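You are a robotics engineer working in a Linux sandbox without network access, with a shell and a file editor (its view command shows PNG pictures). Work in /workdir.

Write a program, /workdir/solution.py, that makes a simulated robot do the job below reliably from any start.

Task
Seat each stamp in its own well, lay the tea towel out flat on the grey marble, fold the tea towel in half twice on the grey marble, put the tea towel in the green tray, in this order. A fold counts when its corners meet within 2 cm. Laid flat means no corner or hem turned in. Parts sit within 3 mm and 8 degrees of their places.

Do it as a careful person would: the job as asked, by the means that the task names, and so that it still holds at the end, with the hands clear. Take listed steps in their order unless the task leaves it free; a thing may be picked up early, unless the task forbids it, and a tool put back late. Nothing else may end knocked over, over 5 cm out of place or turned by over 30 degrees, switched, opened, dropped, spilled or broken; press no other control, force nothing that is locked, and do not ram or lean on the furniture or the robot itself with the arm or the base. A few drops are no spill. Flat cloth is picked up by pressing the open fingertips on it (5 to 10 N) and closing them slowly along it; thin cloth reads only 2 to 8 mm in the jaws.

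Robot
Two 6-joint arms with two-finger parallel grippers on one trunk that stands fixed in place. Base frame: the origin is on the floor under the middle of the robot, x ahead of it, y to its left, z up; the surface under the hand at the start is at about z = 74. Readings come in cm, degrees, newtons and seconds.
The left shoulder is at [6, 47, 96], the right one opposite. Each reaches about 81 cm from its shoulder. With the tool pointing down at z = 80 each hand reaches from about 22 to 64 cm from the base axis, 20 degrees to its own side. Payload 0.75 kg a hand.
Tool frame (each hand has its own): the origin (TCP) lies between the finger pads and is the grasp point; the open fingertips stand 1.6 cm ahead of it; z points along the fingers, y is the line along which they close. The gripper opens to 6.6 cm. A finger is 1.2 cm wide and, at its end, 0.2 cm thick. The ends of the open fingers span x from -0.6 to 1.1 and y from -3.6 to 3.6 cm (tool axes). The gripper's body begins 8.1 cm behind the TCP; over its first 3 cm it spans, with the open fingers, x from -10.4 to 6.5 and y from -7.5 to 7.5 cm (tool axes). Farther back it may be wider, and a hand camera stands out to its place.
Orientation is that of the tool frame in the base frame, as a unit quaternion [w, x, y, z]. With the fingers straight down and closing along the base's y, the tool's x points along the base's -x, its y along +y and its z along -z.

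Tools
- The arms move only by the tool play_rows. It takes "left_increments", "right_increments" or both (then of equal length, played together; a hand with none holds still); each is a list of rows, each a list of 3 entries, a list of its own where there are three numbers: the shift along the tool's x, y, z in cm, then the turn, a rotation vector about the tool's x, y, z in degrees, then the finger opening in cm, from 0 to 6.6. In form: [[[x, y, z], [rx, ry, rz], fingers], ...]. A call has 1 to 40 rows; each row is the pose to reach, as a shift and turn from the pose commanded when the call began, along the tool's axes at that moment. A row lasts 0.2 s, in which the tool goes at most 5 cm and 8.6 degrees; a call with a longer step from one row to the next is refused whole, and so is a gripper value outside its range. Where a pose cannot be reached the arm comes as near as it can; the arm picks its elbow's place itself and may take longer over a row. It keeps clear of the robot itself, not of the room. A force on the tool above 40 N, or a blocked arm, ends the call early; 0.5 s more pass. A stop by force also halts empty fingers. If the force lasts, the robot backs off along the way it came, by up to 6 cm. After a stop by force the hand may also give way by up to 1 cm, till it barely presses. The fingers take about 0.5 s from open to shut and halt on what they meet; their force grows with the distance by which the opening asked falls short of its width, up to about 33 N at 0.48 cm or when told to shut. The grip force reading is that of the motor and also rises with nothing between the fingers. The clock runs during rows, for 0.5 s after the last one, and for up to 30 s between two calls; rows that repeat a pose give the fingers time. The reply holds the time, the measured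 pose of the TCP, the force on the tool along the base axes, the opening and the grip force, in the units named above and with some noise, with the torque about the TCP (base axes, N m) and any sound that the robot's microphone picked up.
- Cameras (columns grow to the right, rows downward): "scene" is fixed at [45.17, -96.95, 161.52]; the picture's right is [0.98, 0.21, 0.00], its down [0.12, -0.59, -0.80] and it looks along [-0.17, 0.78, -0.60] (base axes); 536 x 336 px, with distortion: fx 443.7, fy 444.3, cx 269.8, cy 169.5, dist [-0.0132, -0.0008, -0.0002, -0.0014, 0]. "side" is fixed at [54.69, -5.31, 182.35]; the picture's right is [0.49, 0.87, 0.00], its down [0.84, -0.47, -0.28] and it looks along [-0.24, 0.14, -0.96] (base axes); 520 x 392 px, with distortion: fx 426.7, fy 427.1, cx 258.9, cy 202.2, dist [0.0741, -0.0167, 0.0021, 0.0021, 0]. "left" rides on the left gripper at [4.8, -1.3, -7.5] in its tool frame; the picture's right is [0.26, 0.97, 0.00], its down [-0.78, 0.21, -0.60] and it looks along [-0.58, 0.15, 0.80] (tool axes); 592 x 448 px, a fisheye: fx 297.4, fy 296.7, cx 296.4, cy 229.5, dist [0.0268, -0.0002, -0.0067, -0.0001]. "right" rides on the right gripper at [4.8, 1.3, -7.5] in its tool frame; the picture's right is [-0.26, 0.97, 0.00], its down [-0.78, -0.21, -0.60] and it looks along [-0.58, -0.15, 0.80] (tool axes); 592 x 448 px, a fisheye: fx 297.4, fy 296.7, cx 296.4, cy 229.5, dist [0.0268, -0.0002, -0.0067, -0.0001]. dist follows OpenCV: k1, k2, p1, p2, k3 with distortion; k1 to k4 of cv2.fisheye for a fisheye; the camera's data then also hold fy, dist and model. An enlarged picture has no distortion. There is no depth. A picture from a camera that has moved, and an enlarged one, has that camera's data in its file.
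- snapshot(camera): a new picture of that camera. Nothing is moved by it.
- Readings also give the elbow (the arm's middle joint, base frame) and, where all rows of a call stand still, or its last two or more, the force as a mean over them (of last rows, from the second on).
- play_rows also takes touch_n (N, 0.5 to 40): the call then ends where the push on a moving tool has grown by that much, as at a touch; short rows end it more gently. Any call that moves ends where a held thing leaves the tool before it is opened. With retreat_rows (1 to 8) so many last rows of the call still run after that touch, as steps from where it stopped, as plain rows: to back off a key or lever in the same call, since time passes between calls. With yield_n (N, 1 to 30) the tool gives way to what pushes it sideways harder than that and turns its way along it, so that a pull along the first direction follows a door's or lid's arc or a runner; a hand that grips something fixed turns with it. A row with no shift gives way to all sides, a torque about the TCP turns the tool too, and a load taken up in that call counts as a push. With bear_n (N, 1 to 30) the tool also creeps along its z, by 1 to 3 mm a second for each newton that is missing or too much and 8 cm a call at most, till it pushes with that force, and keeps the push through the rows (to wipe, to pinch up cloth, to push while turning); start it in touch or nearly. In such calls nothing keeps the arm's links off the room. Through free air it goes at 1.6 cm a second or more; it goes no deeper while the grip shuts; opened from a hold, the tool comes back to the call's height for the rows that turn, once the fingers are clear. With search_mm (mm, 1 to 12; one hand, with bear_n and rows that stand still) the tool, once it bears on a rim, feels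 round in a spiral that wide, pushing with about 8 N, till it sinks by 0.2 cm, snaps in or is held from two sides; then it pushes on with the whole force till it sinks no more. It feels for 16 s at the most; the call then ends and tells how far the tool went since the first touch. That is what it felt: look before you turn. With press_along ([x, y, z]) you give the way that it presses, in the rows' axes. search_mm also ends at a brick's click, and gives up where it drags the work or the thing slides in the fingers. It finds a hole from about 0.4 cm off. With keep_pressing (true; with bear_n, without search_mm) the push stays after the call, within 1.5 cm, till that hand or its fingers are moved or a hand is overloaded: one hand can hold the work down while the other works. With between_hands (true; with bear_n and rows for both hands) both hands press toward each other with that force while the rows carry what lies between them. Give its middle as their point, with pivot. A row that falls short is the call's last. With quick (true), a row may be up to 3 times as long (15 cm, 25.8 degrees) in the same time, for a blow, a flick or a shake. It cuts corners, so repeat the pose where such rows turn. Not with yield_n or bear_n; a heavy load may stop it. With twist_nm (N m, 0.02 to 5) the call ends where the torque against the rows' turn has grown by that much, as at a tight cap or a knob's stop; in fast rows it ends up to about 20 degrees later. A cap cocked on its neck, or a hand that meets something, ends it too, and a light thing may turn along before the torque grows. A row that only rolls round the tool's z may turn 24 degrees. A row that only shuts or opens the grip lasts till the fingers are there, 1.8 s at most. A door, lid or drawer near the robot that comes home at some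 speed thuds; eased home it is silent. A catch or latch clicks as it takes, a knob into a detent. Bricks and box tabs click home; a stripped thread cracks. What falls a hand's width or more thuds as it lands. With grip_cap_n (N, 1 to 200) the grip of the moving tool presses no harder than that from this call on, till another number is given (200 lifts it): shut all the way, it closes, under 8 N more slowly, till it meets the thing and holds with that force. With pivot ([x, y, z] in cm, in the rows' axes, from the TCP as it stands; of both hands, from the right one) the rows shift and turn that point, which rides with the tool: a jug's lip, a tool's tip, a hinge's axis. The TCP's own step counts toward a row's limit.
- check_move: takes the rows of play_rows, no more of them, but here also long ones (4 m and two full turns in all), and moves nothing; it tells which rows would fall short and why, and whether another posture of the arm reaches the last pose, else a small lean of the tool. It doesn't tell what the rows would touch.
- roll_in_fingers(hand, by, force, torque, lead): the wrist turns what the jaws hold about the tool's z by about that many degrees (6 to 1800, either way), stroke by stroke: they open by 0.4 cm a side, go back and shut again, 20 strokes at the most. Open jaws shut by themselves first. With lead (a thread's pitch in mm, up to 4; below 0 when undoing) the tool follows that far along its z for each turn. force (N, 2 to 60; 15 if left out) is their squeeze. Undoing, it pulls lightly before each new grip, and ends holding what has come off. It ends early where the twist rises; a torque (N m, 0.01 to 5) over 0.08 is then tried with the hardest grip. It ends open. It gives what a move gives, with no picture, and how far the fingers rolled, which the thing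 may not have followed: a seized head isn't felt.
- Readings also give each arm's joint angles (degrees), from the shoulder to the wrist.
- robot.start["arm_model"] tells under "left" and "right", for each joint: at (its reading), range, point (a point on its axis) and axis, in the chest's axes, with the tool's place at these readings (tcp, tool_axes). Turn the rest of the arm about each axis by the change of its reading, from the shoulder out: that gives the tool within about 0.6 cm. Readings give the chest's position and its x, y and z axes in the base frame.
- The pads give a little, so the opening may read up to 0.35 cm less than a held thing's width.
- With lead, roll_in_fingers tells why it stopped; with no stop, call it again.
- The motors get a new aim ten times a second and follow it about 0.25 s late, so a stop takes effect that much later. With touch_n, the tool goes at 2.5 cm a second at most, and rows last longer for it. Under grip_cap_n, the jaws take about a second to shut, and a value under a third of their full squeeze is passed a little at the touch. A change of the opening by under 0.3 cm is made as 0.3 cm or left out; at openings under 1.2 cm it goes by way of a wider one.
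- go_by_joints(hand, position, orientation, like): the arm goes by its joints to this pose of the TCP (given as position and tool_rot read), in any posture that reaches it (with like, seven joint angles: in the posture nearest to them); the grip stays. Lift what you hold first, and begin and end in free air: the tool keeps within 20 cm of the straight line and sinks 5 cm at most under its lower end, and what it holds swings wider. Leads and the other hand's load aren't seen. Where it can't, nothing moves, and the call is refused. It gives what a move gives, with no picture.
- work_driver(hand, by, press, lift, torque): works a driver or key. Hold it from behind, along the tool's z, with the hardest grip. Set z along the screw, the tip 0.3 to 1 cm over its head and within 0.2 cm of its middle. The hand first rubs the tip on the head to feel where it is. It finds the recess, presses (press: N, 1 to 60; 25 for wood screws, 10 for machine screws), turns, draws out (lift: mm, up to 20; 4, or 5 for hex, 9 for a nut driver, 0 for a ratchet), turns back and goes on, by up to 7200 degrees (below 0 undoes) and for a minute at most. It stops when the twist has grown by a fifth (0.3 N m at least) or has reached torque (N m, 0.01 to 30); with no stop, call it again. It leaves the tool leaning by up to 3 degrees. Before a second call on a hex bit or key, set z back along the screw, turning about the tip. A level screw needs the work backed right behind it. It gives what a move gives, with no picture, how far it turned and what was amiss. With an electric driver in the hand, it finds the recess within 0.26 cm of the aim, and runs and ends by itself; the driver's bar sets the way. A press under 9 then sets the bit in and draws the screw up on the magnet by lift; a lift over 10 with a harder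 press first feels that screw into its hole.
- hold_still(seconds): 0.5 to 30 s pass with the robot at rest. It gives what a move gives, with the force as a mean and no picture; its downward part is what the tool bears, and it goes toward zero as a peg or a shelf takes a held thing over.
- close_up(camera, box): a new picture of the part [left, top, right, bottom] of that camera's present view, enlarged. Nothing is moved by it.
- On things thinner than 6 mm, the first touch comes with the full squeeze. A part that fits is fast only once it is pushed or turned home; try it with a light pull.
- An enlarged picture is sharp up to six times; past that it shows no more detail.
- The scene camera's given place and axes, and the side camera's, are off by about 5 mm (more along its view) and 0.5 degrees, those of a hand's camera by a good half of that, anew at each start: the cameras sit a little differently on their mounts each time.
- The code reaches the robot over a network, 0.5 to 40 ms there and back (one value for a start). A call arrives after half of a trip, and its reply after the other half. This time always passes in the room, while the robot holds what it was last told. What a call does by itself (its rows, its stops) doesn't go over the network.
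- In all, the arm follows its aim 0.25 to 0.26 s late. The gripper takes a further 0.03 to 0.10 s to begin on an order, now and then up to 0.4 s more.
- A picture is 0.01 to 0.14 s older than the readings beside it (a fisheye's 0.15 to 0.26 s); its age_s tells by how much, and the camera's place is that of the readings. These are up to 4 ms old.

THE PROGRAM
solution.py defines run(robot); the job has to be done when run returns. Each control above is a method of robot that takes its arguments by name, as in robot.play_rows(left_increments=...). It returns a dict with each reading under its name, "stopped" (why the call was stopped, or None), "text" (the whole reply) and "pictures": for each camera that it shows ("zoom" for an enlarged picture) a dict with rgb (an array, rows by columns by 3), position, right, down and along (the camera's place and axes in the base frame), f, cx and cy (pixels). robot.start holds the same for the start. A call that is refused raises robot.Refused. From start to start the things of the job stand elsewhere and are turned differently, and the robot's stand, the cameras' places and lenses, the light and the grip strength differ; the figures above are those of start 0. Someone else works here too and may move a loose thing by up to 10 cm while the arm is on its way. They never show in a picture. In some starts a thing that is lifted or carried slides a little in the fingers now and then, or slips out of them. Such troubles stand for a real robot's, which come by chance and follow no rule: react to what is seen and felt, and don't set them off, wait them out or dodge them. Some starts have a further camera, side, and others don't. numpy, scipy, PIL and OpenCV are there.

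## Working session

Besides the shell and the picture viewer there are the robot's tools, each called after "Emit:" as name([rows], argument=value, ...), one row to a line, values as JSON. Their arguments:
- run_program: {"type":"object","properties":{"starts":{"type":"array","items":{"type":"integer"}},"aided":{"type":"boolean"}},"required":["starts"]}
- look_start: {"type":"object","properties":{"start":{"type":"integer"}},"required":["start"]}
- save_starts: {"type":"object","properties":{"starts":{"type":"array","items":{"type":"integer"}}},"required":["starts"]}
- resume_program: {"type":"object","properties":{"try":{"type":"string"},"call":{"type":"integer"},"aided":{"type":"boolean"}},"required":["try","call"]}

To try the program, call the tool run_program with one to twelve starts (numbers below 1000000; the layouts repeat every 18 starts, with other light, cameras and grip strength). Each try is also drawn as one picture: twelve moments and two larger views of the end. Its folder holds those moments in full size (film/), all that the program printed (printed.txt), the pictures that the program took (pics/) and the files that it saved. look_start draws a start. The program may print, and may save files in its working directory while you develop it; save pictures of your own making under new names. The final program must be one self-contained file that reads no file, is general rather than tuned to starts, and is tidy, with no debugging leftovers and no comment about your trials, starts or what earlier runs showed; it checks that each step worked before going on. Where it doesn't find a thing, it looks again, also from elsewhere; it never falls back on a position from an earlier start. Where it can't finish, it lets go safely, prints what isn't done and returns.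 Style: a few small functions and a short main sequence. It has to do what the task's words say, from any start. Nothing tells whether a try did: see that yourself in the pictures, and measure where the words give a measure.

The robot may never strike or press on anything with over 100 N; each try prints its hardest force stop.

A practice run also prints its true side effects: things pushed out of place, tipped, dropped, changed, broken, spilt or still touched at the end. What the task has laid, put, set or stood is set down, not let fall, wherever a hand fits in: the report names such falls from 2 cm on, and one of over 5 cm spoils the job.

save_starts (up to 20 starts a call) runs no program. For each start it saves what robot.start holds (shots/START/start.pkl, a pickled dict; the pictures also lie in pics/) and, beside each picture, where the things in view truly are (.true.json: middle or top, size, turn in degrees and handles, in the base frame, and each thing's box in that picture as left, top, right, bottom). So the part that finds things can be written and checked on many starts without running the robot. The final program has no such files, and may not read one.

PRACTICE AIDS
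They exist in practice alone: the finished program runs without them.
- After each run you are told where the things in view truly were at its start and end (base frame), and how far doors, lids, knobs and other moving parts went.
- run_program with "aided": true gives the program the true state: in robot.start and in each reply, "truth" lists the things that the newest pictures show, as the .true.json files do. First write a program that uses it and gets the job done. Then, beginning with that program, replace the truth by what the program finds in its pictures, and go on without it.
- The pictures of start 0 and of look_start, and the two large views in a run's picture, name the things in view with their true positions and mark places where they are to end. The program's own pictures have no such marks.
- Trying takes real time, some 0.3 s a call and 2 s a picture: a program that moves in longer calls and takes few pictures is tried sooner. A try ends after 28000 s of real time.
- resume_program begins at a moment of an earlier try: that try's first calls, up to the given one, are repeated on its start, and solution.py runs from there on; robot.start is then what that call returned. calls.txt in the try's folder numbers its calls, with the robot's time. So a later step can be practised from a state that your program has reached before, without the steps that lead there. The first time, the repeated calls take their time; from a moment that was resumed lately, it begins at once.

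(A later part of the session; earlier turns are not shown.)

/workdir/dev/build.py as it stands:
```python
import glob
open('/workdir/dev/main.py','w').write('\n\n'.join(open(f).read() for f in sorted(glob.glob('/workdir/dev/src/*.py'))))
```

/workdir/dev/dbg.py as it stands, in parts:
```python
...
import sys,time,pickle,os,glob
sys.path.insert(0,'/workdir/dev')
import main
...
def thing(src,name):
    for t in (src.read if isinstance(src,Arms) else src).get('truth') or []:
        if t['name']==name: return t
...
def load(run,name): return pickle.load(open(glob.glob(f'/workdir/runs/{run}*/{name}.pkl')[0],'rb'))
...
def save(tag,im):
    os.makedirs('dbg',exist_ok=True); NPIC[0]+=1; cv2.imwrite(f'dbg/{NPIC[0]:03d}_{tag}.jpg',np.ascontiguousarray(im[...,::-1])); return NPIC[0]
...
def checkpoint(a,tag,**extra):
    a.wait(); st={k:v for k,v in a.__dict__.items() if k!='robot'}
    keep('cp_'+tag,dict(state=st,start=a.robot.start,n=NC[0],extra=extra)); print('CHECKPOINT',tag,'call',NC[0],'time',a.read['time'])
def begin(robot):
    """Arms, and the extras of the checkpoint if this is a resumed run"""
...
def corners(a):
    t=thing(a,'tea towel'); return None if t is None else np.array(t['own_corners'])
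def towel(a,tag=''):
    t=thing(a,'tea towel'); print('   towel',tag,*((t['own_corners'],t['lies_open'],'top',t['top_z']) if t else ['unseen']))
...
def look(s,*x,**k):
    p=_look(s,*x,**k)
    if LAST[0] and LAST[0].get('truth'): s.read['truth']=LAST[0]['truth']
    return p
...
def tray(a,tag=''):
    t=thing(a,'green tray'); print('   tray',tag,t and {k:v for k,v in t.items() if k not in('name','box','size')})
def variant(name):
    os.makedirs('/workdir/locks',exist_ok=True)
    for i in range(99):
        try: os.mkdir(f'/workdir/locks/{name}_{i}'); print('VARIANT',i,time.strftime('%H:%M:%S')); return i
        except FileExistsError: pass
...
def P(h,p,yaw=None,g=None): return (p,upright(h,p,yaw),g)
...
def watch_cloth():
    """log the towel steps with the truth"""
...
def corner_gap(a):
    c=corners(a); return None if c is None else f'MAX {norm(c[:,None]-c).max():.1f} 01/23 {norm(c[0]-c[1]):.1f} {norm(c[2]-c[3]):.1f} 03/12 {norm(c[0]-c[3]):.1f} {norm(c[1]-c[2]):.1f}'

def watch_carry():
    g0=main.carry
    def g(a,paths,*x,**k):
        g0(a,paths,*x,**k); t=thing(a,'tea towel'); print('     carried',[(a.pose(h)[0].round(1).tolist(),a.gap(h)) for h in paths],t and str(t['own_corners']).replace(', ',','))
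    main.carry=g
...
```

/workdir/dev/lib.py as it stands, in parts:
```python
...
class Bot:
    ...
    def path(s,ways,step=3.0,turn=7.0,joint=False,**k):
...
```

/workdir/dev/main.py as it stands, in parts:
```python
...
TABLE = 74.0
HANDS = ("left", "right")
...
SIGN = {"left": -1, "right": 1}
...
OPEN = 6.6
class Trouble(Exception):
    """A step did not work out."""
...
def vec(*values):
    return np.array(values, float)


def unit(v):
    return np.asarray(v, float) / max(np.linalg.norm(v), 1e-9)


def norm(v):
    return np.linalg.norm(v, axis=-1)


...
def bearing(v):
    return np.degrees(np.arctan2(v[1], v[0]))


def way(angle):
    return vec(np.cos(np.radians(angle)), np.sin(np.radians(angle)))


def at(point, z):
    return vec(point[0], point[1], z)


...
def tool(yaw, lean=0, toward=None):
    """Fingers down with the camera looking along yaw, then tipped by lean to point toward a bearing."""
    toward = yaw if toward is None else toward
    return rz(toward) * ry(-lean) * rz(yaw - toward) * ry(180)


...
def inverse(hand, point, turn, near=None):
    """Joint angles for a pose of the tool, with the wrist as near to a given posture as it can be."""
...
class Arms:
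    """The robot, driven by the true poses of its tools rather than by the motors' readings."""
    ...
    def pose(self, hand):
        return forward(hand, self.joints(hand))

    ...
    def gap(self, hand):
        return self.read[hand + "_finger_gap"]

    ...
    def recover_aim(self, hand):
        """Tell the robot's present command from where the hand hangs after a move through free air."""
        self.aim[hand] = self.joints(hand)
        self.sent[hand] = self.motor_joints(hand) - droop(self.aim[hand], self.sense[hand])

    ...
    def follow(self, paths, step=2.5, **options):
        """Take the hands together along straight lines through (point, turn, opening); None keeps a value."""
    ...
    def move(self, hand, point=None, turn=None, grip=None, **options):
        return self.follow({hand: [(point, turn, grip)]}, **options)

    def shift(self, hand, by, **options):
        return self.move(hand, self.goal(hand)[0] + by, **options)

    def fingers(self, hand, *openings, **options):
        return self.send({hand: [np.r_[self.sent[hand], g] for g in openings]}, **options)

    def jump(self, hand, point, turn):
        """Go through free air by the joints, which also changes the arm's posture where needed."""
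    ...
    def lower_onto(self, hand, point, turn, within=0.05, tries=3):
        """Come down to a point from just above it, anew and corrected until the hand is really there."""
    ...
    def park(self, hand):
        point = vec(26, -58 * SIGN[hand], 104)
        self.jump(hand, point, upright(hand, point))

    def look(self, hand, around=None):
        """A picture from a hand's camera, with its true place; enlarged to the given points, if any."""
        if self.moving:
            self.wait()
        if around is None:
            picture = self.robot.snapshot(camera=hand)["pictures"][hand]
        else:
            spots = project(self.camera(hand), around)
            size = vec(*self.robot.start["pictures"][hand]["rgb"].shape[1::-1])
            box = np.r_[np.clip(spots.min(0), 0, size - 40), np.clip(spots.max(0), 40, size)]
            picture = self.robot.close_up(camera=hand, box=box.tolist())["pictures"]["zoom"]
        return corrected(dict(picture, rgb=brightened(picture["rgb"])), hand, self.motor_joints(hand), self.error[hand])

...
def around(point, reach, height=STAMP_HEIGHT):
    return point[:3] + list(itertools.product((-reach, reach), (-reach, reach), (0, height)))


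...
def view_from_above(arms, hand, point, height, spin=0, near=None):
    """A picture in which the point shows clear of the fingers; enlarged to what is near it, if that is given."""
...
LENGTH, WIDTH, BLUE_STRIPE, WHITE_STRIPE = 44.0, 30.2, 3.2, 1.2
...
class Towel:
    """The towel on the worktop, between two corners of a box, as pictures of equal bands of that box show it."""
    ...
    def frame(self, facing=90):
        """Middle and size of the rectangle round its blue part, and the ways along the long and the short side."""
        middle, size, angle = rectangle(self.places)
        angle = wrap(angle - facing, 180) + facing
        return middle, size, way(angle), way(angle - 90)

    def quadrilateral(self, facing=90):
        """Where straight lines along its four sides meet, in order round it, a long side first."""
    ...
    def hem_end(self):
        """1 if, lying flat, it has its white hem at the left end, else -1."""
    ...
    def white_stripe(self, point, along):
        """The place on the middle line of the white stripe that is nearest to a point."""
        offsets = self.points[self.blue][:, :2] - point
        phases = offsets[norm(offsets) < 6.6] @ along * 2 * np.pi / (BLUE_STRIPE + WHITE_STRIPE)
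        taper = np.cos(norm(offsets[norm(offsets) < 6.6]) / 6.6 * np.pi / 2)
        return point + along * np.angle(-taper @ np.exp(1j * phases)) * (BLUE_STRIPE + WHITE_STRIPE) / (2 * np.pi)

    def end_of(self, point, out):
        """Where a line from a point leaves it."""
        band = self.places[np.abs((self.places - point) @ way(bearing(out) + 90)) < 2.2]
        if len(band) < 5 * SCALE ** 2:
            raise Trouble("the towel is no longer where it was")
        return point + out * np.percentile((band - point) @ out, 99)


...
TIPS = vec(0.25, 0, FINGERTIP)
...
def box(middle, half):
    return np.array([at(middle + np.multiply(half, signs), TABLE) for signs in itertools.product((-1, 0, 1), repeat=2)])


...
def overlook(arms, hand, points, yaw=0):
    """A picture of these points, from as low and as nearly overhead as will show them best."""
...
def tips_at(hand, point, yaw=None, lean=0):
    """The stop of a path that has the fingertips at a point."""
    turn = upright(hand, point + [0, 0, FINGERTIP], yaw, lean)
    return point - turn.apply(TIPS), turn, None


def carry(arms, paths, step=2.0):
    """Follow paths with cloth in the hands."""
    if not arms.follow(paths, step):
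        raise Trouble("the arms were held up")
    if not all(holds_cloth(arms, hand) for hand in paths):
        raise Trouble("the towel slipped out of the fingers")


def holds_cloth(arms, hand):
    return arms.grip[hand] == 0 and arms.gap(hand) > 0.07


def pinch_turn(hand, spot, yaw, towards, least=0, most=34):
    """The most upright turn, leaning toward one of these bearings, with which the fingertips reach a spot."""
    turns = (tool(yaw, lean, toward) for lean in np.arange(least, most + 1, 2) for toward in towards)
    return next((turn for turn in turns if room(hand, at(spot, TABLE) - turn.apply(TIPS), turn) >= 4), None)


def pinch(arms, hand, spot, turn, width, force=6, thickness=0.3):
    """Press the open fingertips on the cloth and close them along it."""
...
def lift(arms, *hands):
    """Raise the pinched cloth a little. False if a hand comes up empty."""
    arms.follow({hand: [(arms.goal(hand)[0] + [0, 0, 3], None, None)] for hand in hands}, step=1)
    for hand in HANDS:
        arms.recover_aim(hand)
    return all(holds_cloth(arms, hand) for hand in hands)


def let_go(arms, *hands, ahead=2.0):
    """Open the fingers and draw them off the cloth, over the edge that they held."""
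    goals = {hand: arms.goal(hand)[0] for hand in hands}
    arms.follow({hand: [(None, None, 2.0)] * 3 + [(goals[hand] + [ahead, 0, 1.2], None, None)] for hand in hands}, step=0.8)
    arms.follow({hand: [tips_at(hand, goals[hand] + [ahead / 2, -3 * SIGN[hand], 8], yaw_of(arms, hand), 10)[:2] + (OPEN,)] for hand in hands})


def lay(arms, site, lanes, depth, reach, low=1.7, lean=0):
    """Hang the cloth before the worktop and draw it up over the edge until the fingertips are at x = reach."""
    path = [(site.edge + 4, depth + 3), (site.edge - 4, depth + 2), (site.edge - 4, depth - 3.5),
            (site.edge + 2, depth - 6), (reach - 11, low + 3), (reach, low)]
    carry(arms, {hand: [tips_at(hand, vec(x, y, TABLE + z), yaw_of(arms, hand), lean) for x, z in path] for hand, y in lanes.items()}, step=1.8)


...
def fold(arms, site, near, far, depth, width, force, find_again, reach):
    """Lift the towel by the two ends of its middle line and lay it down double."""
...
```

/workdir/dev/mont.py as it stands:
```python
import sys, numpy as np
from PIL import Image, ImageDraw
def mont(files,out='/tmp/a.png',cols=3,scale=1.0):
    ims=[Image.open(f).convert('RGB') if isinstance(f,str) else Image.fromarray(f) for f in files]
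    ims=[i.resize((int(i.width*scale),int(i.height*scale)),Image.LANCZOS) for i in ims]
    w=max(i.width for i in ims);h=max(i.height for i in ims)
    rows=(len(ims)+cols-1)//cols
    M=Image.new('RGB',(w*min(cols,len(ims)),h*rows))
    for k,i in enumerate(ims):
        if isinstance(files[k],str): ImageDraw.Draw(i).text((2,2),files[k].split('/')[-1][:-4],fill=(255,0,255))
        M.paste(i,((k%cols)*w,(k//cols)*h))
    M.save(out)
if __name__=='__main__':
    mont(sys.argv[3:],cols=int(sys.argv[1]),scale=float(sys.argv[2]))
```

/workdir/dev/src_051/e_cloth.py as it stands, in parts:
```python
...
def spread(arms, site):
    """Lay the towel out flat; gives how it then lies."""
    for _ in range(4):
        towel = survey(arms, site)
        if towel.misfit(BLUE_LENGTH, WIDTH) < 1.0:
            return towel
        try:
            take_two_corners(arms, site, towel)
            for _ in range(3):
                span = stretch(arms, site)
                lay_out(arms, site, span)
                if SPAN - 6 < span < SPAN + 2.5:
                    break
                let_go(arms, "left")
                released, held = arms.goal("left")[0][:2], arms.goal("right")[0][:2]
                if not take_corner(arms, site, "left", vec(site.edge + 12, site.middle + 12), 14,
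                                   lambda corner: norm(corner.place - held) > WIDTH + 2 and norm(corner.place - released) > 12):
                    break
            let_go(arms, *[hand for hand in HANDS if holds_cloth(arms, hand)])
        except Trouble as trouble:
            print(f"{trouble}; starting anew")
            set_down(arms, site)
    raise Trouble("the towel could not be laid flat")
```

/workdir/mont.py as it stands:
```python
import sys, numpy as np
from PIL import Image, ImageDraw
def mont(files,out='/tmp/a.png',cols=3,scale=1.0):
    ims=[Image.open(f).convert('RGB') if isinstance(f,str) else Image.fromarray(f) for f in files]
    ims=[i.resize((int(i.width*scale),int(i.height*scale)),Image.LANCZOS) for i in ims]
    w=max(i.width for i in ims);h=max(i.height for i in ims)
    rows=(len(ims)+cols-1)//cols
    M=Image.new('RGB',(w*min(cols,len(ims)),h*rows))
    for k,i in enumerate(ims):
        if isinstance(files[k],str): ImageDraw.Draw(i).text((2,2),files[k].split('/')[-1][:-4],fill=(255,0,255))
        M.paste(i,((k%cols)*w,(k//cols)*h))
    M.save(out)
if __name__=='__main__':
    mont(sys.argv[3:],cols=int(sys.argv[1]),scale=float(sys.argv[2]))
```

View /tmp/a.png

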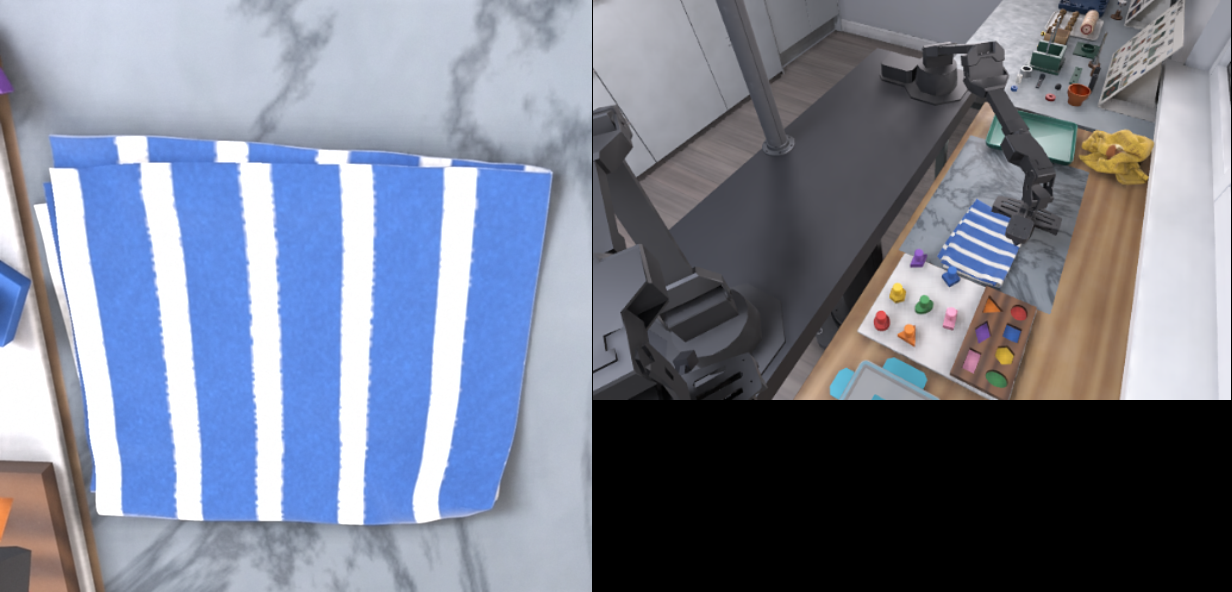

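```bash
cd /workdir; cat > dev/src/f_fold.py <<'E'
# ---------------------------------------------------------------- folding the towel

FOLD = dict(near=1.8, rwidth=4.2, rforce=9, hook=None, width=4.2, force=9, tent=5.0, back=0, carry=9, lean=45, inside=1.7, outside=1.4)


def level_turn(hand, spot, yaw, toward, least=0):
    """A turn for pinching with both fingertips on the cloth."""
    turn = pinch_turn(hand, spot, yaw, [toward], least)
    if turn is None:
        raise Trouble("the towel lies out of reach")
    return turn


def in_right_reach(site, spot, line):
    return spot[0] > site.edge + 6.5 and pinch_turn("right", spot, line, [line], most=12) is not None


def slide_into_reach(arms, site, near, far):
    """While the left hand holds the far end of a line, push its near end to where the right hand can pinch it."""
    middle, span = (near + far) / 2, norm(far - near)
    goal = next(spot for spot in np.linspace(near, vec(site.edge + 11, 2), 20) if in_right_reach(site, spot - [0.5, -1.5], bearing(middle - spot)))
    inset = max(site.edge + 6 - near[0], 0)
    right, left = ([spot + length * unit(middle - spot) for spot in np.linspace(near, goal, 5)] for length in (inset, span))
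    arms.fingers("right", 0)
    arms.jump("right", *tips_at("right", at(right[0], TABLE + 10))[:2])
    arms.follow({"right": [tips_at("right", at(right[0], TABLE + z)) for z in (2, -0.2)]}, step=1.2)
    arms.follow({"right": [tips_at("right", at(spot, TABLE - 0.2)) for spot in right],
                 "left": [tips_at("left", at(spot, TABLE + 1.2), bearing(spot - middle)) for spot in left]}, step=1.2)
    arms.follow({"right": [(arms.goal("right")[0] + [0, 0, 3], None, None), (None, None, OPEN)]})
    return goal, goal + span * unit(middle - goal)


def take_line(arms, site, near, far, width, force, tent, find_again):
    """Pinch the towel at both ends of a line; gives where they then are."""
    line = bearing(far - near)
    arms.jump("left", *tips_at("left", at(far, TABLE + 10), line)[:2])
    pinch(arms, "left", far, level_turn("left", far, line, line), width, force)
    arms.shift("left", vec(0, 0, 1))
    arms.recover_aim("left")
    if not in_right_reach(site, near, line):
        near, far = slide_into_reach(arms, site, near, far)
        line = bearing(far - near)
        near = find_again(Towel([view_from_above(arms, "right", near, 88, 0, box(near, 8))], near - 10, near + 10), near, way(line))
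    else:
        arms.jump("right", *tips_at("right", at(near - 3 * way(line), TABLE + 8), line, 12)[:2])
    if tent:
        arms.shift("left", at(-0.4 * way(line), tent - 1), step=1)
    if FOLD["hook"]: FOLD["hook"]()
    pinch(arms, "right", near, level_turn("right", near, line, line, 8), FOLD["rwidth"] if tent else width, FOLD["rforce"] if tent else force, 0.6)
    if not lift(arms, "right") or not holds_cloth(arms, "left"):
        raise Trouble("the towel's ends were not both caught")
    return near, far


def hang_and_lay(arms, site, near, far, depth, reach, margin):
    """Lift the towel by the line between the hands, turn that along the worktop's edge and lay it down double."""
    line, middle, half = bearing(far - near), (near + far) / 2, norm(far - near) / 2
    end = vec(site.edge + 10, site.low + half + margin)
    stages = [(middle + share * (end - middle), line + share * (90 - line), TABLE + z, share * 12)
              for share, z in ((0, 6), (0, depth + 2), (0.5, depth + 3), (1, depth + 3))]
    carry(arms, {hand: [tips_at(hand, at(spot - SIGN[hand] * half * way(turn), z), turn, max(tilt, 8 * (hand == "right"))) for spot, turn, z, tilt in stages] for hand in HANDS})
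    lay(arms, site, {hand: end[1] - SIGN[hand] * half for hand in HANDS}, depth - 1.2, reach, lean=12)


def fold_across(arms, site, towel):
    """Bring the short edges of the flat towel together."""
    middle, _, along, across = towel.frame()
    hem = towel.hem_end()

    def on_middle(seen, spot, forward, end=-1):
        side = way(bearing(forward) + 90)
        spot = seen.white_stripe(spot - hem * WHITE_STRIPE / 2 * side, side) + hem * WHITE_STRIPE / 2 * side
        return seen.end_of(spot, end * forward) - end * 2.2 * forward
    near, far = (on_middle(towel, middle + hem * WHITE_STRIPE / 2 * along + end * 12 * across, across, end) for end in (-1, 1))
    hang_and_lay(arms, site, *take_line(arms, site, near, far, 3.4, 6, 0, on_middle), LENGTH / 2, site.edge + 26.5, 3.6)
    let_go(arms, *HANDS)
    return see_folded(arms, site, vec(site.edge + 17, site.low + 16), (LENGTH / 2 - WHITE_STRIPE, WIDTH))


def fold_along(arms, site, half):
    """Fold the doubled towel once more, square to its first fold."""
    a, b, c, d = half.quadrilateral()
    far, near = sorted([(a + b) / 2, (c + d) / 2], key=lambda spot: -spot[0])
    forward = unit(far - near)
    ends = take_line(arms, site, near + FOLD["near"] * forward, far - 1.8 * forward, FOLD["width"], FOLD["force"], FOLD["tent"], lambda seen, spot, forward: spot)
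    hang_and_lay(arms, site, *ends, WIDTH / 2, site.edge + 20, 6)


def see_folded(arms, site, near, size):
    arms.park("right")
    picture = overlook(arms, "left", box(near, np.divide(size, 2) + 2))
    return Towel([picture], np.maximum(near - 20, [0, site.low - 1]), near + 20, TABLE + 0.3)
E
python3 dev/build.py
python3 - <<'E'
p='/workdir/dev/dbg.py'; s=open(p).read()
s+='''
def st(a,tag): t=thing(a,'tea towel'); print('   ',tag,t and str(t['own_corners']).replace(', ',','),t and t['top_z'],corner_gap(a))
def leaned(p,yaw,lean,toward): R=tool(yaw,lean,toward); return (p-R.apply(TIPS),R,None)
def tips(a,h): p,R=a.goal(h); return p+R.apply(TIPS)
def watch_sink():
    _s=Arms.sink
    def s(a,h,*x,**k):
        r=_s(a,h,*x,**k); print('     sink miss',(a.pose(h)[0]-a.goal(h)[0]).round(2)); return r
    Arms.sink=s
'''
open(p,'w').write(s)
E
cat > solution.py <<'E'
import sys; sys.path.insert(0,'/workdir/dev')
from dbg import *
def run(robot):
    a,cp=begin(robot); site=cp['site']; tag=cp['tag']; seen=cp['seen']; v=variant('r059')
    watch_cloth(); watch_carry(); watch_sink(); F=main.FOLD
    def peek():
        a.fingers('right',OPEN); save('tent',a.look('right')['rgb']); towel(a)
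    F['hook']=peek
    try:
        main.fold_along(a,site,seen); st(a,'laid')
        main.carry(a,{h:[leaned(tips(a,h)+[0.5,0,0],90,25,180-SIGN[h]*20)] for h in HANDS},1); st(a,'leaned')
        main.carry(a,{h:[(a.goal(h)[0]+[0,0,5],None,None),(a.goal(h)[0]+[0,0,-0.3],None,None)] for h in HANDS},1); st(a,'bobbed')
        a.follow({'right':[(None,None,2.0)]*3+[(a.goal('right')[0]+[2,0,1.2],None,None),tips_at('right',tips(a,'right')+[0,-5,10],90,10)[:2]+(OPEN,)]},step=1); st(a,'right off'); a.park('right')
        checkpoint(a,'held',site=site,seen=seen)
        p=tips(a,'left')[:2]
        main.carry(a,{'left':[tips_at('left',at(q,76),yaw) for q,yaw in ((p+[4,3],90),(p+[6,9],115),(p+[0,13],150),(vec(29,p[1]+14),180))]},1.5); st(a,'turned')
        a.follow({'left':[(None,None,2.0)]*3+[(a.goal('left')[0]+[0,2,1.2],None,None),(a.goal('left')[0]+[0,2,8],None,None)]},step=1); st(a,'released')
        c=corners(a).mean(0)[:2]; seen=main.see_folded(a,site,(c+tips(a,'left')[:2])/2,(22,16)); checkpoint(a,'packet',site=site,seen=seen)
    except (Trouble,robot.Refused) as e:
        print('FAILED',repr(e))
    except Exception:
        import traceback; print(traceback.format_exc())
E
python3 - <<'E'
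import sys; sys.path.insert(0,'/workdir/dev')
from dbg import *
for q,yaw in (((44,17),90),((46,23),115),((40,27),150),((29,28),180)): print(inverse('left',*tips_at('left',at(vec(*q),76),yaw)[:2]))
E
```

```text
[ 38.06  40.09  85.55  -0.    54.36 128.06]
[ 30.79  37.3   91.07  -0.    51.63 145.79]
[  30.47   27.38  110.54   -0.     42.08 -179.53]
[  39.87   15.93  132.58    0.     31.49 -140.13]
```

```bash
cd /workdir; cat > solution.py <<'E'
import sys; sys.path.insert(0,'/workdir/dev')
from dbg import *
def carry_in(a,site,spot,off,high=9,lean=40):
    into=way(site.tray_turn+90); t=site.tray_turn
    path=[(spot+[3,2],3,10),(spot+[6,8],3,40),(spot+[3,16],3,70)]
    main.carry(a,{'left':[tips_at('left',at(p,74+z),turn+off) for p,z,turn in path]},1.5); st(a,'turned'); save('turned',a.robot.snapshot(camera='scene')['pictures']['scene']['rgb'])
    path=[(site.tray-17*into,high,85+t),(site.tray-7*into,high,90+t),(site.tray,6,90+t)]
    main.carry(a,{'left':[tips_at('left',at(p,74+z),turn+off) for p,z,turn in path]},1.5); st(a,'over')
    R=tool(t+90+off,lean,t-90)
    main.carry(a,{'left':[(at(site.tray+6*into,76.2)-R.apply(TIPS),R,None)]},1.2); st(a,'in')
    a.follow({'left':[(None,None,2.0)]*3+[(a.goal('left')[0]-R.apply([0,0,6]),None,None)]},step=1); tray(a)
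    pic=overlook(a,'left',box(site.tray,(14,11)),-90); save('end',pic['rgb']); st(a,'end')
def run(robot):
    a,cp=begin(robot); site=cp['site']; tag=cp['tag']; seen=cp['seen']; v=variant('r059')
    watch_cloth(); watch_sink(); F=main.FOLD
    def peek():
        a.fingers('right',OPEN); save('tent',a.look('right')['rgb']); towel(a)
    F['hook']=peek
    try:
        if tag=='half':
            watch_carry(); main.fold_along(a,site,seen); st(a,'laid')
            main.carry(a,{h:[leaned(tips(a,h)+[0.5,0,0],90,25,180-SIGN[h]*20)] for h in HANDS},1); st(a,'leaned')
            main.carry(a,{h:[(a.goal(h)[0]+[0,0,5],None,None),(a.goal(h)[0]+[0,0,-0.3],None,None)] for h in HANDS},1); st(a,'bobbed')
            main.let_go(a,*HANDS)
            seen=main.see_folded(a,site,vec(35,site.low+15),(16,22)); checkpoint(a,'packet',site=site,seen=seen)
        middle,size,along,across=seen.frame(); crest=seen.end_of(middle,across); line=bearing(across)
        spot=crest-1.0*across
        main.pinch(a,'left',spot,level_turn('left',spot,line,line),3.6,10,0.8); main.lift(a,'left'); st(a,'gripped')
        carry_in(a,site,spot,0)
    except (Trouble,robot.Refused) as e:
        print('FAILED',repr(e))
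    except Exception:
        import traceback; print(traceback.format_exc())
E
```

```text
(no output)
```

Emit:
resume_program(try="054_start5", call=178, aided=true)

```text
start 5: the program ran to its end; ended at 406 s after 48 calls; force stops 0; side effects: none; picture: runs/059_start5/film.png
truly, at the start (base frame, cm): round biscuit stamp middle [28.0, -28.7, 77.2], turned -90.0 degrees; square biscuit stamp middle [37.0, -12.3, 77.2], turned -32.0 degrees; six-sided biscuit stamp middle [28.0, -21.5, 77.2], turned -75.0 degrees; oval biscuit stamp middle [34.5, -21.5, 77.2], turned -40.0 degrees; three-sided biscuit stamp middle [35.0, -29.0, 77.2], turned -125.0 degrees; diamond biscuit stamp middle [28.3, -11.5, 77.2], turned 63.0 degrees; oblong biscuit stamp middle [40.7, -21.5, 77.2], turned -80.0 degrees; tea towel middle [40.1, 14.5, 75.9], its own corners [[42.6, 0.1, 74.1], [46.3, 14.8, 74.1], [33.3, 25.6, 74.1], [31.4, 11.6, 74.2]], 23% lying open; grey marble top [41.0, 15.0, 74.0], turned -90.0 degrees; towel tray top [40.1, 47.7, 74.4], turned -83.0 degrees; drying board middle [40.5, -21.5, 74.5], turned -90.0 degrees; stamp holder middle [50.8, -21.5, 75.8], turned -90.0 degrees; skinning box front clip middle [37.0, -35.1, 74.6], turned to 0.0 degrees (shut 0.0, open 90.0); green tray middle [40.1, 47.7, 75.1], turned -83.0 degrees; skinning box lid middle [37.0, -42.5, 75.7], turned -180.0 degrees; skinning box right clip middle [26.7, -42.5, 74.6], turned to 0.0 degrees (shut 0.0, open 90.0)
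truly, at the end (base frame, cm): round biscuit stamp middle [28.0, -28.7, 77.2], turned -90.0 degrees; square biscuit stamp middle [37.0, -12.3, 77.2], turned -32.0 degrees; six-sided biscuit stamp middle [28.0, -21.5, 77.2], turned -75.0 degrees; oval biscuit stamp middle [34.5, -21.5, 77.2], turned -40.0 degrees; three-sided biscuit stamp middle [35.0, -29.0, 77.2], turned -125.0 degrees; diamond biscuit stamp middle [28.3, -11.5, 77.2], turned 63.0 degrees; oblong biscuit stamp middle [40.7, -21.5, 77.2], turned -80.0 degrees; tea towel middle [40.9, 43.4, 75.4], its own corners [[53.0, 41.3, 74.8], [44.7, 38.1, 74.1], [41.4, 26.5, 74.9], [53.2, 41.8, 74.9]], 34% lying open; grey marble top [41.0, 15.0, 74.0], turned -90.0 degrees; towel tray top [40.1, 47.7, 74.4], turned -83.0 degrees; grid middle [30.5, -64.0, 76.4], turned -90.0 degrees; skinning box back clip middle [37.0, -49.8, 74.6], turned to 0.0 degrees (shut 0.0, open 90.0); skinning box right clip middle [26.7, -42.5, 74.6], turned to 0.0 degrees (shut 0.0, open 90.0); skinning box middle [46.0, -64.0, 77.5], turned -90.0 degrees; skinning box lid middle [37.0, -42.5, 75.7], turned -180.0 degrees; green tray middle [40.1, 47.7, 75.1], turned -83.0 degrees
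truly, parts that move: skinning box front clip turns from 0 (shut) to 90 (open) degrees: 0 at the start, 0 to 0 on the way, 0 at the end; skinning box right clip turns from 0 (shut) to 90 (open) degrees: 0 at the start, 0 to 0 on the way, 0 at the end; skinning box back clip turns from 0 (shut) to 90 (open) degrees: 0 at the start, 0 to 0 on the way, 0 at the end; skinning box left clip turns from 0 (shut) to 90 (open) degrees: 0 at the start, 0 to 0 on the way, 0 at the end
```

```bash
cd /workdir; for r in $(ls -d runs/* | tail -1); do echo $r; cut -c1-230 $r/log.txt | grep -v "^resumed\|^VARI"; done; python3 dev/mont.py 4 0.7 $(for r in $(ls -d runs/* | tail -1); do ls $r/dbg/*.jpg; done)
```

```text
runs/059_start5
     sink miss [-0.15  0.36 -0.33]
[317s/31] pinch left spot [45.8  7.3] miss [ 0.5 -0.3  0.2] lean 1 w 4.2 gap 0.76 nearest c3 23.9
   towel  [[27.9, -8.0, 74.1], [28.0, -7.5, 74.1], [29.8, 23.5, 74.5], [29.5, 23.1, 74.7]] 0.45 top 79.5
     sink miss [-0.15 -0.11 -0.04]
[340s/147] pinch right spot [28.6  7.6] miss [0.  0.3 0.4] lean 9 w 4.2 gap 0.59 nearest c1 13.3
[342s/153] lift right True [0.22] [[27.1,-6.3,74.1],[27.3,-5.9,74.1],[29.9,22.8,74.8],[28.9,21.9,74.3]] 0.43 top 80.2
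     carried [([29.5, 14.3, 93.4], 0.35), ([29.4, -3.7, 93.9], 0.22)] [[29.9,-5.7,78.2],[34.7,3.3,74.1],[26.2,13.7,74.8],[30.1,-4.1,78.1]]
     carried [([39.4, 14.0, 77.3], 0.32), ([39.3, -3.7, 77.6], 0.22)] [[27.3,-5.0,74.3],[35.5,4.5,74.1],[19.2,13.2,74.8],[26.0,-5.3,74.1]]
[353s/221] lay [[27.3,-5.0,74.3],[35.5,4.5,74.1],[19.2,13.2,74.8],[26.0,-5.3,74.1]] 0.29 top 77.7
    laid [[27.3,-5.0,74.3],[35.5,4.5,74.1],[19.2,13.2,74.8],[26.0,-5.3,74.1]] 77.7 MAX 19.9 01/23 12.6 19.7 03/12 1.3 18.5
     carried [([40.8, 14.1, 77.0], 0.32), ([40.9, -3.7, 77.4], 0.22)] [[27.4,-5.0,74.3],[35.5,4.5,74.1],[19.4,12.9,74.8],[26.3,-5.3,74.1]]
    leaned [[27.4,-5.0,74.3],[35.5,4.5,74.1],[19.4,12.9,74.8],[26.3,-5.3,74.1]] 77.8 MAX 19.6 01/23 12.5 19.5 03/12 1.2 18.2
     carried [([41.0, 14.1, 76.7], 0.32), ([40.8, -3.6, 77.1], 0.22)] [[29.1,-5.4,74.2],[36.4,5.0,74.1],[19.9,11.9,74.8],[28.3,-5.9,74.1]]
    bobbed [[29.1,-5.4,74.2],[36.4,5.0,74.1],[19.9,11.9,74.8],[28.3,-5.9,74.1]] 77.7 MAX 19.7 01/23 12.7 19.7 03/12 0.9 17.9
   note: 361.4 play_rows ['right hand out of reach, approached as far as the arm can: row 6 (row 6: joint 2 at its end (1 is at the shoulder); short by 0.5 cm and 0.0 degrees)']
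[363s/258] let_go left right [[29.1,-5.4,74.2],[36.4,5.0,74.1],[19.9,11.9,74.8],[28.3,-5.8,74.1]] 0.32 top 77.6
[369s/265] see_folded sides [21.57 19.71 20.4  17.95] misfit 3.75 [[29.1,-5.4,74.2],[36.4,5.0,74.1],[19.9,11.9,74.8],[28.3,-5.8,74.1]] 0.32 top 77.6 MAX 19.6 01/23 12.7 19.6 03/12 0.9 17.9
CHECKPOINT packet call 210 time 370.4
     sink miss [-0.    0.18 -0.1 ]
[388s/316] pinch left spot [42.4  6.9] miss [ 0.3 -0.2  0.1] lean 1 w 3.6 gap 0.43 nearest c1 6.3
[389s/320] lift left True [0.19] [[30.2,-5.7,74.2],[36.6,5.0,74.1],[20.2,11.6,74.9],[29.4,-5.8,74.1]] 0.31 top 78.1
    gripped [[30.2,-5.7,74.2],[36.6,5.0,74.1],[20.2,11.6,74.9],[29.4,-5.8,74.1]] 78.1 MAX 20.0 01/23 12.5 19.7 03/12 0.8 17.7
     carried [([45.6, 23.2, 78.8], 0.16)] [[52.7,6.1,74.1],[44.8,15.7,74.1],[32.8,2.8,74.9],[52.5,5.9,74.2]]
    turned [[52.7,6.1,74.1],[44.8,15.7,74.1],[32.8,2.8,74.9],[52.5,5.9,74.2]] 78.3 MAX 20.2 01/23 12.4 20.0 03/12 0.3 17.6
     carried [([39.2, 48.0, 82.0], 0.16)] [[52.6,36.6,75.6],[44.3,38.1,74.1],[40.8,21.3,75.0],[53.2,37.1,75.9]]
    over [[52.6,36.6,75.6],[44.3,38.1,74.1],[40.8,21.3,75.0],[53.2,37.1,75.9]] 81.6 MAX 20.1 01/23 8.6 20.1 03/12 0.8 17.2
     carried [([38.6, 55.2, 77.5], 0.16)] [[52.9,41.3,74.9],[44.7,38.1,74.1],[41.4,26.5,74.9],[53.1,41.8,75.0]]
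    in [[52.9,41.3,74.9],[44.7,38.1,74.1],[41.4,26.5,74.9],[53.1,41.8,75.0]] 78.8 MAX 19.3 01/23 8.8 19.3 03/12 0.5 12.1
   tray  {'centre': [40.1, 47.7, 75.1], 'yaw': -83.0, 'tilt': 0, 'foot_top_z': [74.0, 76.2]}
    end [[53.0,41.3,74.8],[44.7,38.1,74.1],[41.4,26.5,74.9],[53.2,41.8,74.9]] 78.4 MAX 19.3 01/23 8.9 19.3 03/12 0.5 12.1
```

```bash
cd /workdir
cat > solution.py <<'E'
import sys; sys.path.insert(0,'/workdir/dev')
from dbg import *
def run(robot):
    a,cp=begin(robot); site=cp['site']; seen=cp['seen']; h='left'
    try:
        q=seen.quadrilateral(); far,near=sorted([(q[0]+q[1])/2,(q[2]+q[3])/2],key=lambda s:-s[0]); f=unit(far-near); line=bearing(f)
        spot=near+1.6*f; R=tool(line); P=lambda z:at(spot,74+z)-R.apply(TIPS)
        a.jump(h,P(8),R); a.move(h,P(2.5)); a.lower_onto(h,P(1.0),R,0.1)
        def pic(tag): save(tag,a.look(h,around(at(spot,74),3.6,2.5))['rgb'])
        def ys(tag,c0): c=corners(a); print(tag,'gap',a.gap(h),'z %.2f'%(a.pose(h)[0][2]-75.65),'F',a.read[h+'_force'][2],'top in',(c[0,1]-c0[0,1]).round(1),(c0[3,1]-c[3,1]).round(1),'bottom in',(c[1,1]-c0[1,1]).round(1),(c0[2,1]-c[2,1]).round(1),'top',thing(a,'tea towel')['top_z'])
        pic('before'); c0=corners(a)
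        for force,n in ((6,3),(6,9),(14,3),(14,9),(24,9)):
            press=dict(bear_n=force)
            a.fingers(h,*[6.6]*5,**press); ys(f'F{force} n{n} open',c0); c0=corners(a)
            a.fingers(h,*np.linspace(6.6,3.9,n+1)[1:],**press); ys(f'F{force} n{n} shut',c0); pic(f'F{force}n{n}')
            if force==24: break
            a.fingers(h,*np.linspace(3.9,6.6,5)[1:],**press)
        a.move(h,P(0.9),step=0.5); ys('raised',c0); pic('raised')
        a.fingers(h,3,2,1,0,0); ys('closed',c0); pic('closed'); a.shift(h,vec(0,0,4)); ys('lifted',c0); pic('lifted')
    except (Trouble,robot.Refused) as e:
        print('FAILED',repr(e))
    except Exception:
        import traceback; print(traceback.format_exc())
E
```

```text
(no output)
```

Emit:
resume_program(try="054_start5", call=178, aided=true)

```text
start 5: the program ran to its end; ended at 349 s after 39 calls; force stops 0; side effects: tea towel is still touched; picture: runs/060_start5/film.png
truly, at the start (base frame, cm): round biscuit stamp middle [28.0, -28.7, 77.2], turned -90.0 degrees; square biscuit stamp middle [37.0, -12.3, 77.2], turned -32.0 degrees; six-sided biscuit stamp middle [28.0, -21.5, 77.2], turned -75.0 degrees; oval biscuit stamp middle [34.5, -21.5, 77.2], turned -40.0 degrees; three-sided biscuit stamp middle [35.0, -29.0, 77.2], turned -125.0 degrees; diamond biscuit stamp middle [28.3, -11.5, 77.2], turned 63.0 degrees; oblong biscuit stamp middle [40.7, -21.5, 77.2], turned -80.0 degrees; tea towel middle [40.1, 14.5, 75.9], its own corners [[42.6, 0.1, 74.1], [46.3, 14.8, 74.1], [33.3, 25.6, 74.1], [31.4, 11.6, 74.2]], 23% lying open; grey marble top [41.0, 15.0, 74.0], turned -90.0 degrees; towel tray top [40.1, 47.7, 74.4], turned -83.0 degrees; drying board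 middle [40.5, -21.5, 74.5], turned -90.0 degrees; stamp holder middle [50.8, -21.5, 75.8], turned -90.0 degrees; skinning box front clip middle [37.0, -35.1, 74.6], turned to 0.0 degrees (shut 0.0, open 90.0); green tray middle [40.1, 47.7, 75.1], turned -83.0 degrees; skinning box lid middle [37.0, -42.5, 75.7], turned -180.0 degrees; skinning box right clip middle [26.7, -42.5, 74.6], turned to 0.0 degrees (shut 0.0, open 90.0)
truly, at the end (base frame, cm): round biscuit stamp middle [28.0, -28.7, 77.2], turned -90.0 degrees; square biscuit stamp middle [37.0, -12.3, 77.2], turned -32.0 degrees; six-sided biscuit stamp middle [28.0, -21.5, 77.2], turned -75.0 degrees; oval biscuit stamp middle [34.5, -21.5, 77.2], turned -40.0 degrees; three-sided biscuit stamp middle [35.0, -29.0, 77.2], turned -125.0 degrees; diamond biscuit stamp middle [28.3, -11.5, 77.2], turned 63.0 degrees; oblong biscuit stamp middle [40.7, -21.5, 77.2], turned -80.0 degrees; tea towel middle [35.4, 7.3, 74.6], its own corners [[23.2, -5.4, 74.2], [23.7, -5.3, 74.1], [25.2, 21.5, 74.8], [24.5, 20.5, 74.5]], 47% lying open; grey marble top [41.0, 15.0, 74.0], turned -90.0 degrees; towel tray top [40.1, 47.7, 74.4], turned -83.0 degrees; grid middle [30.5, -64.0, 76.4], turned -90.0 degrees; drying board middle [40.5, -21.5, 74.5], turned -90.0 degrees; skinning box back clip middle [37.0, -49.8, 74.6], turned to 0.0 degrees (shut 0.0, open 90.0); skinning box right clip middle [26.7, -42.5, 74.6], turned to 0.0 degrees (shut 0.0, open 90.0); skinning box middle [46.0, -64.0, 77.5], turned -90.0 degrees; skinning box lid middle [37.0, -42.5, 75.7], turned -180.0 degrees
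truly, parts that move: skinning box front clip turns from 0 (shut) to 90 (open) degrees: 0 at the start, 0 to 0 on the way, 0 at the end; skinning box right clip turns from 0 (shut) to 90 (open) degrees: 0 at the start, 0 to 0 on the way, 0 at the end; skinning box back clip turns from 0 (shut) to 90 (open) degrees: 0 at the start, 0 to 0 on the way, 0 at the end
```

```bash
cd /workdir; for r in $(ls -d runs/* | tail -1); do echo $r; cut -c1-230 $r/log.txt | grep -v "^resumed\|^VARI"; done; python3 dev/mont.py 3 0.75 $(for r in $(ls -d runs/* | tail -1); do ls $r/dbg/*.jpg; done)
```

```text
runs/060_start5
F6 n3 open gap 6.59 z 0.13 F 12.5 top in -0.1 0.3 bottom in -0.1 0.2 top 75.3
F6 n3 shut gap 3.67 z 0.15 F 8.5 top in 1.1 1.8 bottom in 1.1 1.8 top 76.3
F6 n9 open gap 6.59 z 0.18 F 10.4 top in 0.4 0.5 bottom in 0.3 0.6 top 75.4
F6 n9 shut gap 3.81 z 0.17 F 10.3 top in 0.2 1.5 bottom in 0.3 1.4 top 76.3
F14 n3 open gap 6.59 z 0.19 F 18.2 top in -0.4 0.2 bottom in -0.3 0.1 top 75.2
F14 n3 shut gap 3.73 z 0.16 F 14.4 top in 0.3 1.5 bottom in 0.3 1.6 top 76.1
F14 n9 open gap 6.51 z 0.24 F 18.1 top in 0.3 0.5 bottom in 0.2 0.5 top 75.7
F14 n9 shut gap 3.75 z 0.17 F 19.2 top in 0.0 1.3 bottom in 0.0 1.4 top 76.3
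F24 n9 open gap 6.59 z 0.23 F 31.6 top in 0.0 0.0 bottom in 0.0 0.1 top 75.8
F24 n9 shut gap 3.75 z 0.20 F 27.2 top in 0.1 1.7 bottom in 0.1 1.6 top 76.4
raised gap 3.94 z 0.23 F 4.4 top in -0.5 0.2 bottom in -0.5 0.1 top 75.5
closed gap 0.73 z 0.19 F 3.1 top in 1.3 1.4 bottom in 1.1 1.2 top 75.8
lifted gap 0.7 z 2.94 F -7.3 top in 2.7 0.9 bottom in 2.4 0.4 top 78.4
```

View /tmp/a.png

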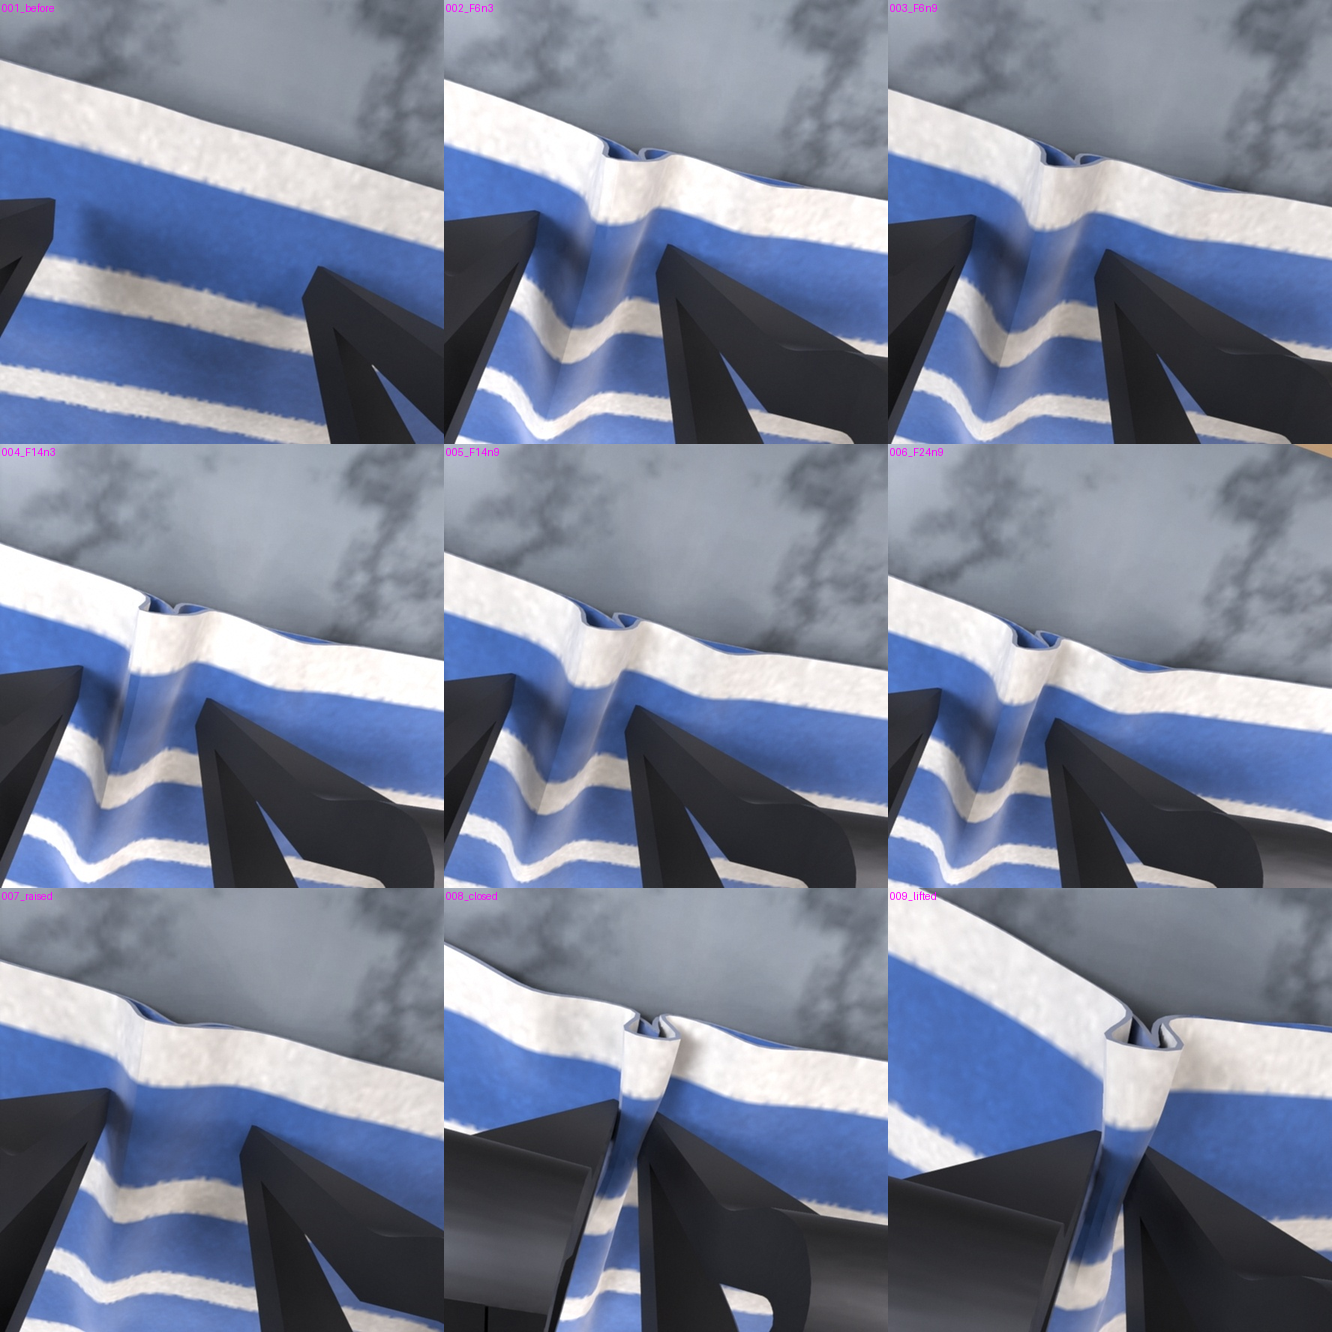

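```bash
cd /workdir; ls runs/060_start5/pics | head -30; python3 - <<'E'
import glob,json
from PIL import Image
fs=sorted(glob.glob('/workdir/runs/060_start5/pics/*.png'))
ims=[Image.open(fs[i]).convert('RGB') for i in (1,5,7,8)]
boxes=[(130,130,430,330),(90,110,390,310),(150,90,450,290),(210,90,510,290)]
M=Image.new('RGB',(1500,1000))
for k,(i,b) in enumerate(zip(ims,boxes)): M.paste(i.crop(b).resize((750,500),Image.LANCZOS),(k%2*750,k//2*500))
M.save('/tmp/a.png')
for i in (1,5,7,8): d=json.load(open(fs[i][:-3]+'json')); print({k:d[k] for k in d if k in('f','fx','position','along')})
E
```

```text
221_zoom.json
221_zoom.png
225_zoom.json
225_zoom.png
231_zoom.json
231_zoom.png
236_zoom.json
236_zoom.png
241_zoom.json
241_zoom.png
247_zoom.json
247_zoom.png
250_zoom.json
250_zoom.png
253_zoom.json
253_zoom.png
256_zoom.json
256_zoom.png
{'position': [23.41, 5.53, 82.93], 'along': [0.6242, 0.076, -0.7775], 'f': 476.6}
{'position': [23.93, 4.93, 82.88], 'along': [0.6414, 0.053, -0.7655], 'f': 416.0}
{'position': [22.87, 6.26, 82.89], 'along': [0.6408, 0.0536, -0.7658], 'f': 501.9}
{'position': [22.78, 6.62, 85.73], 'along': [0.6301, 0.0695, -0.7734], 'f': 672.6}
```

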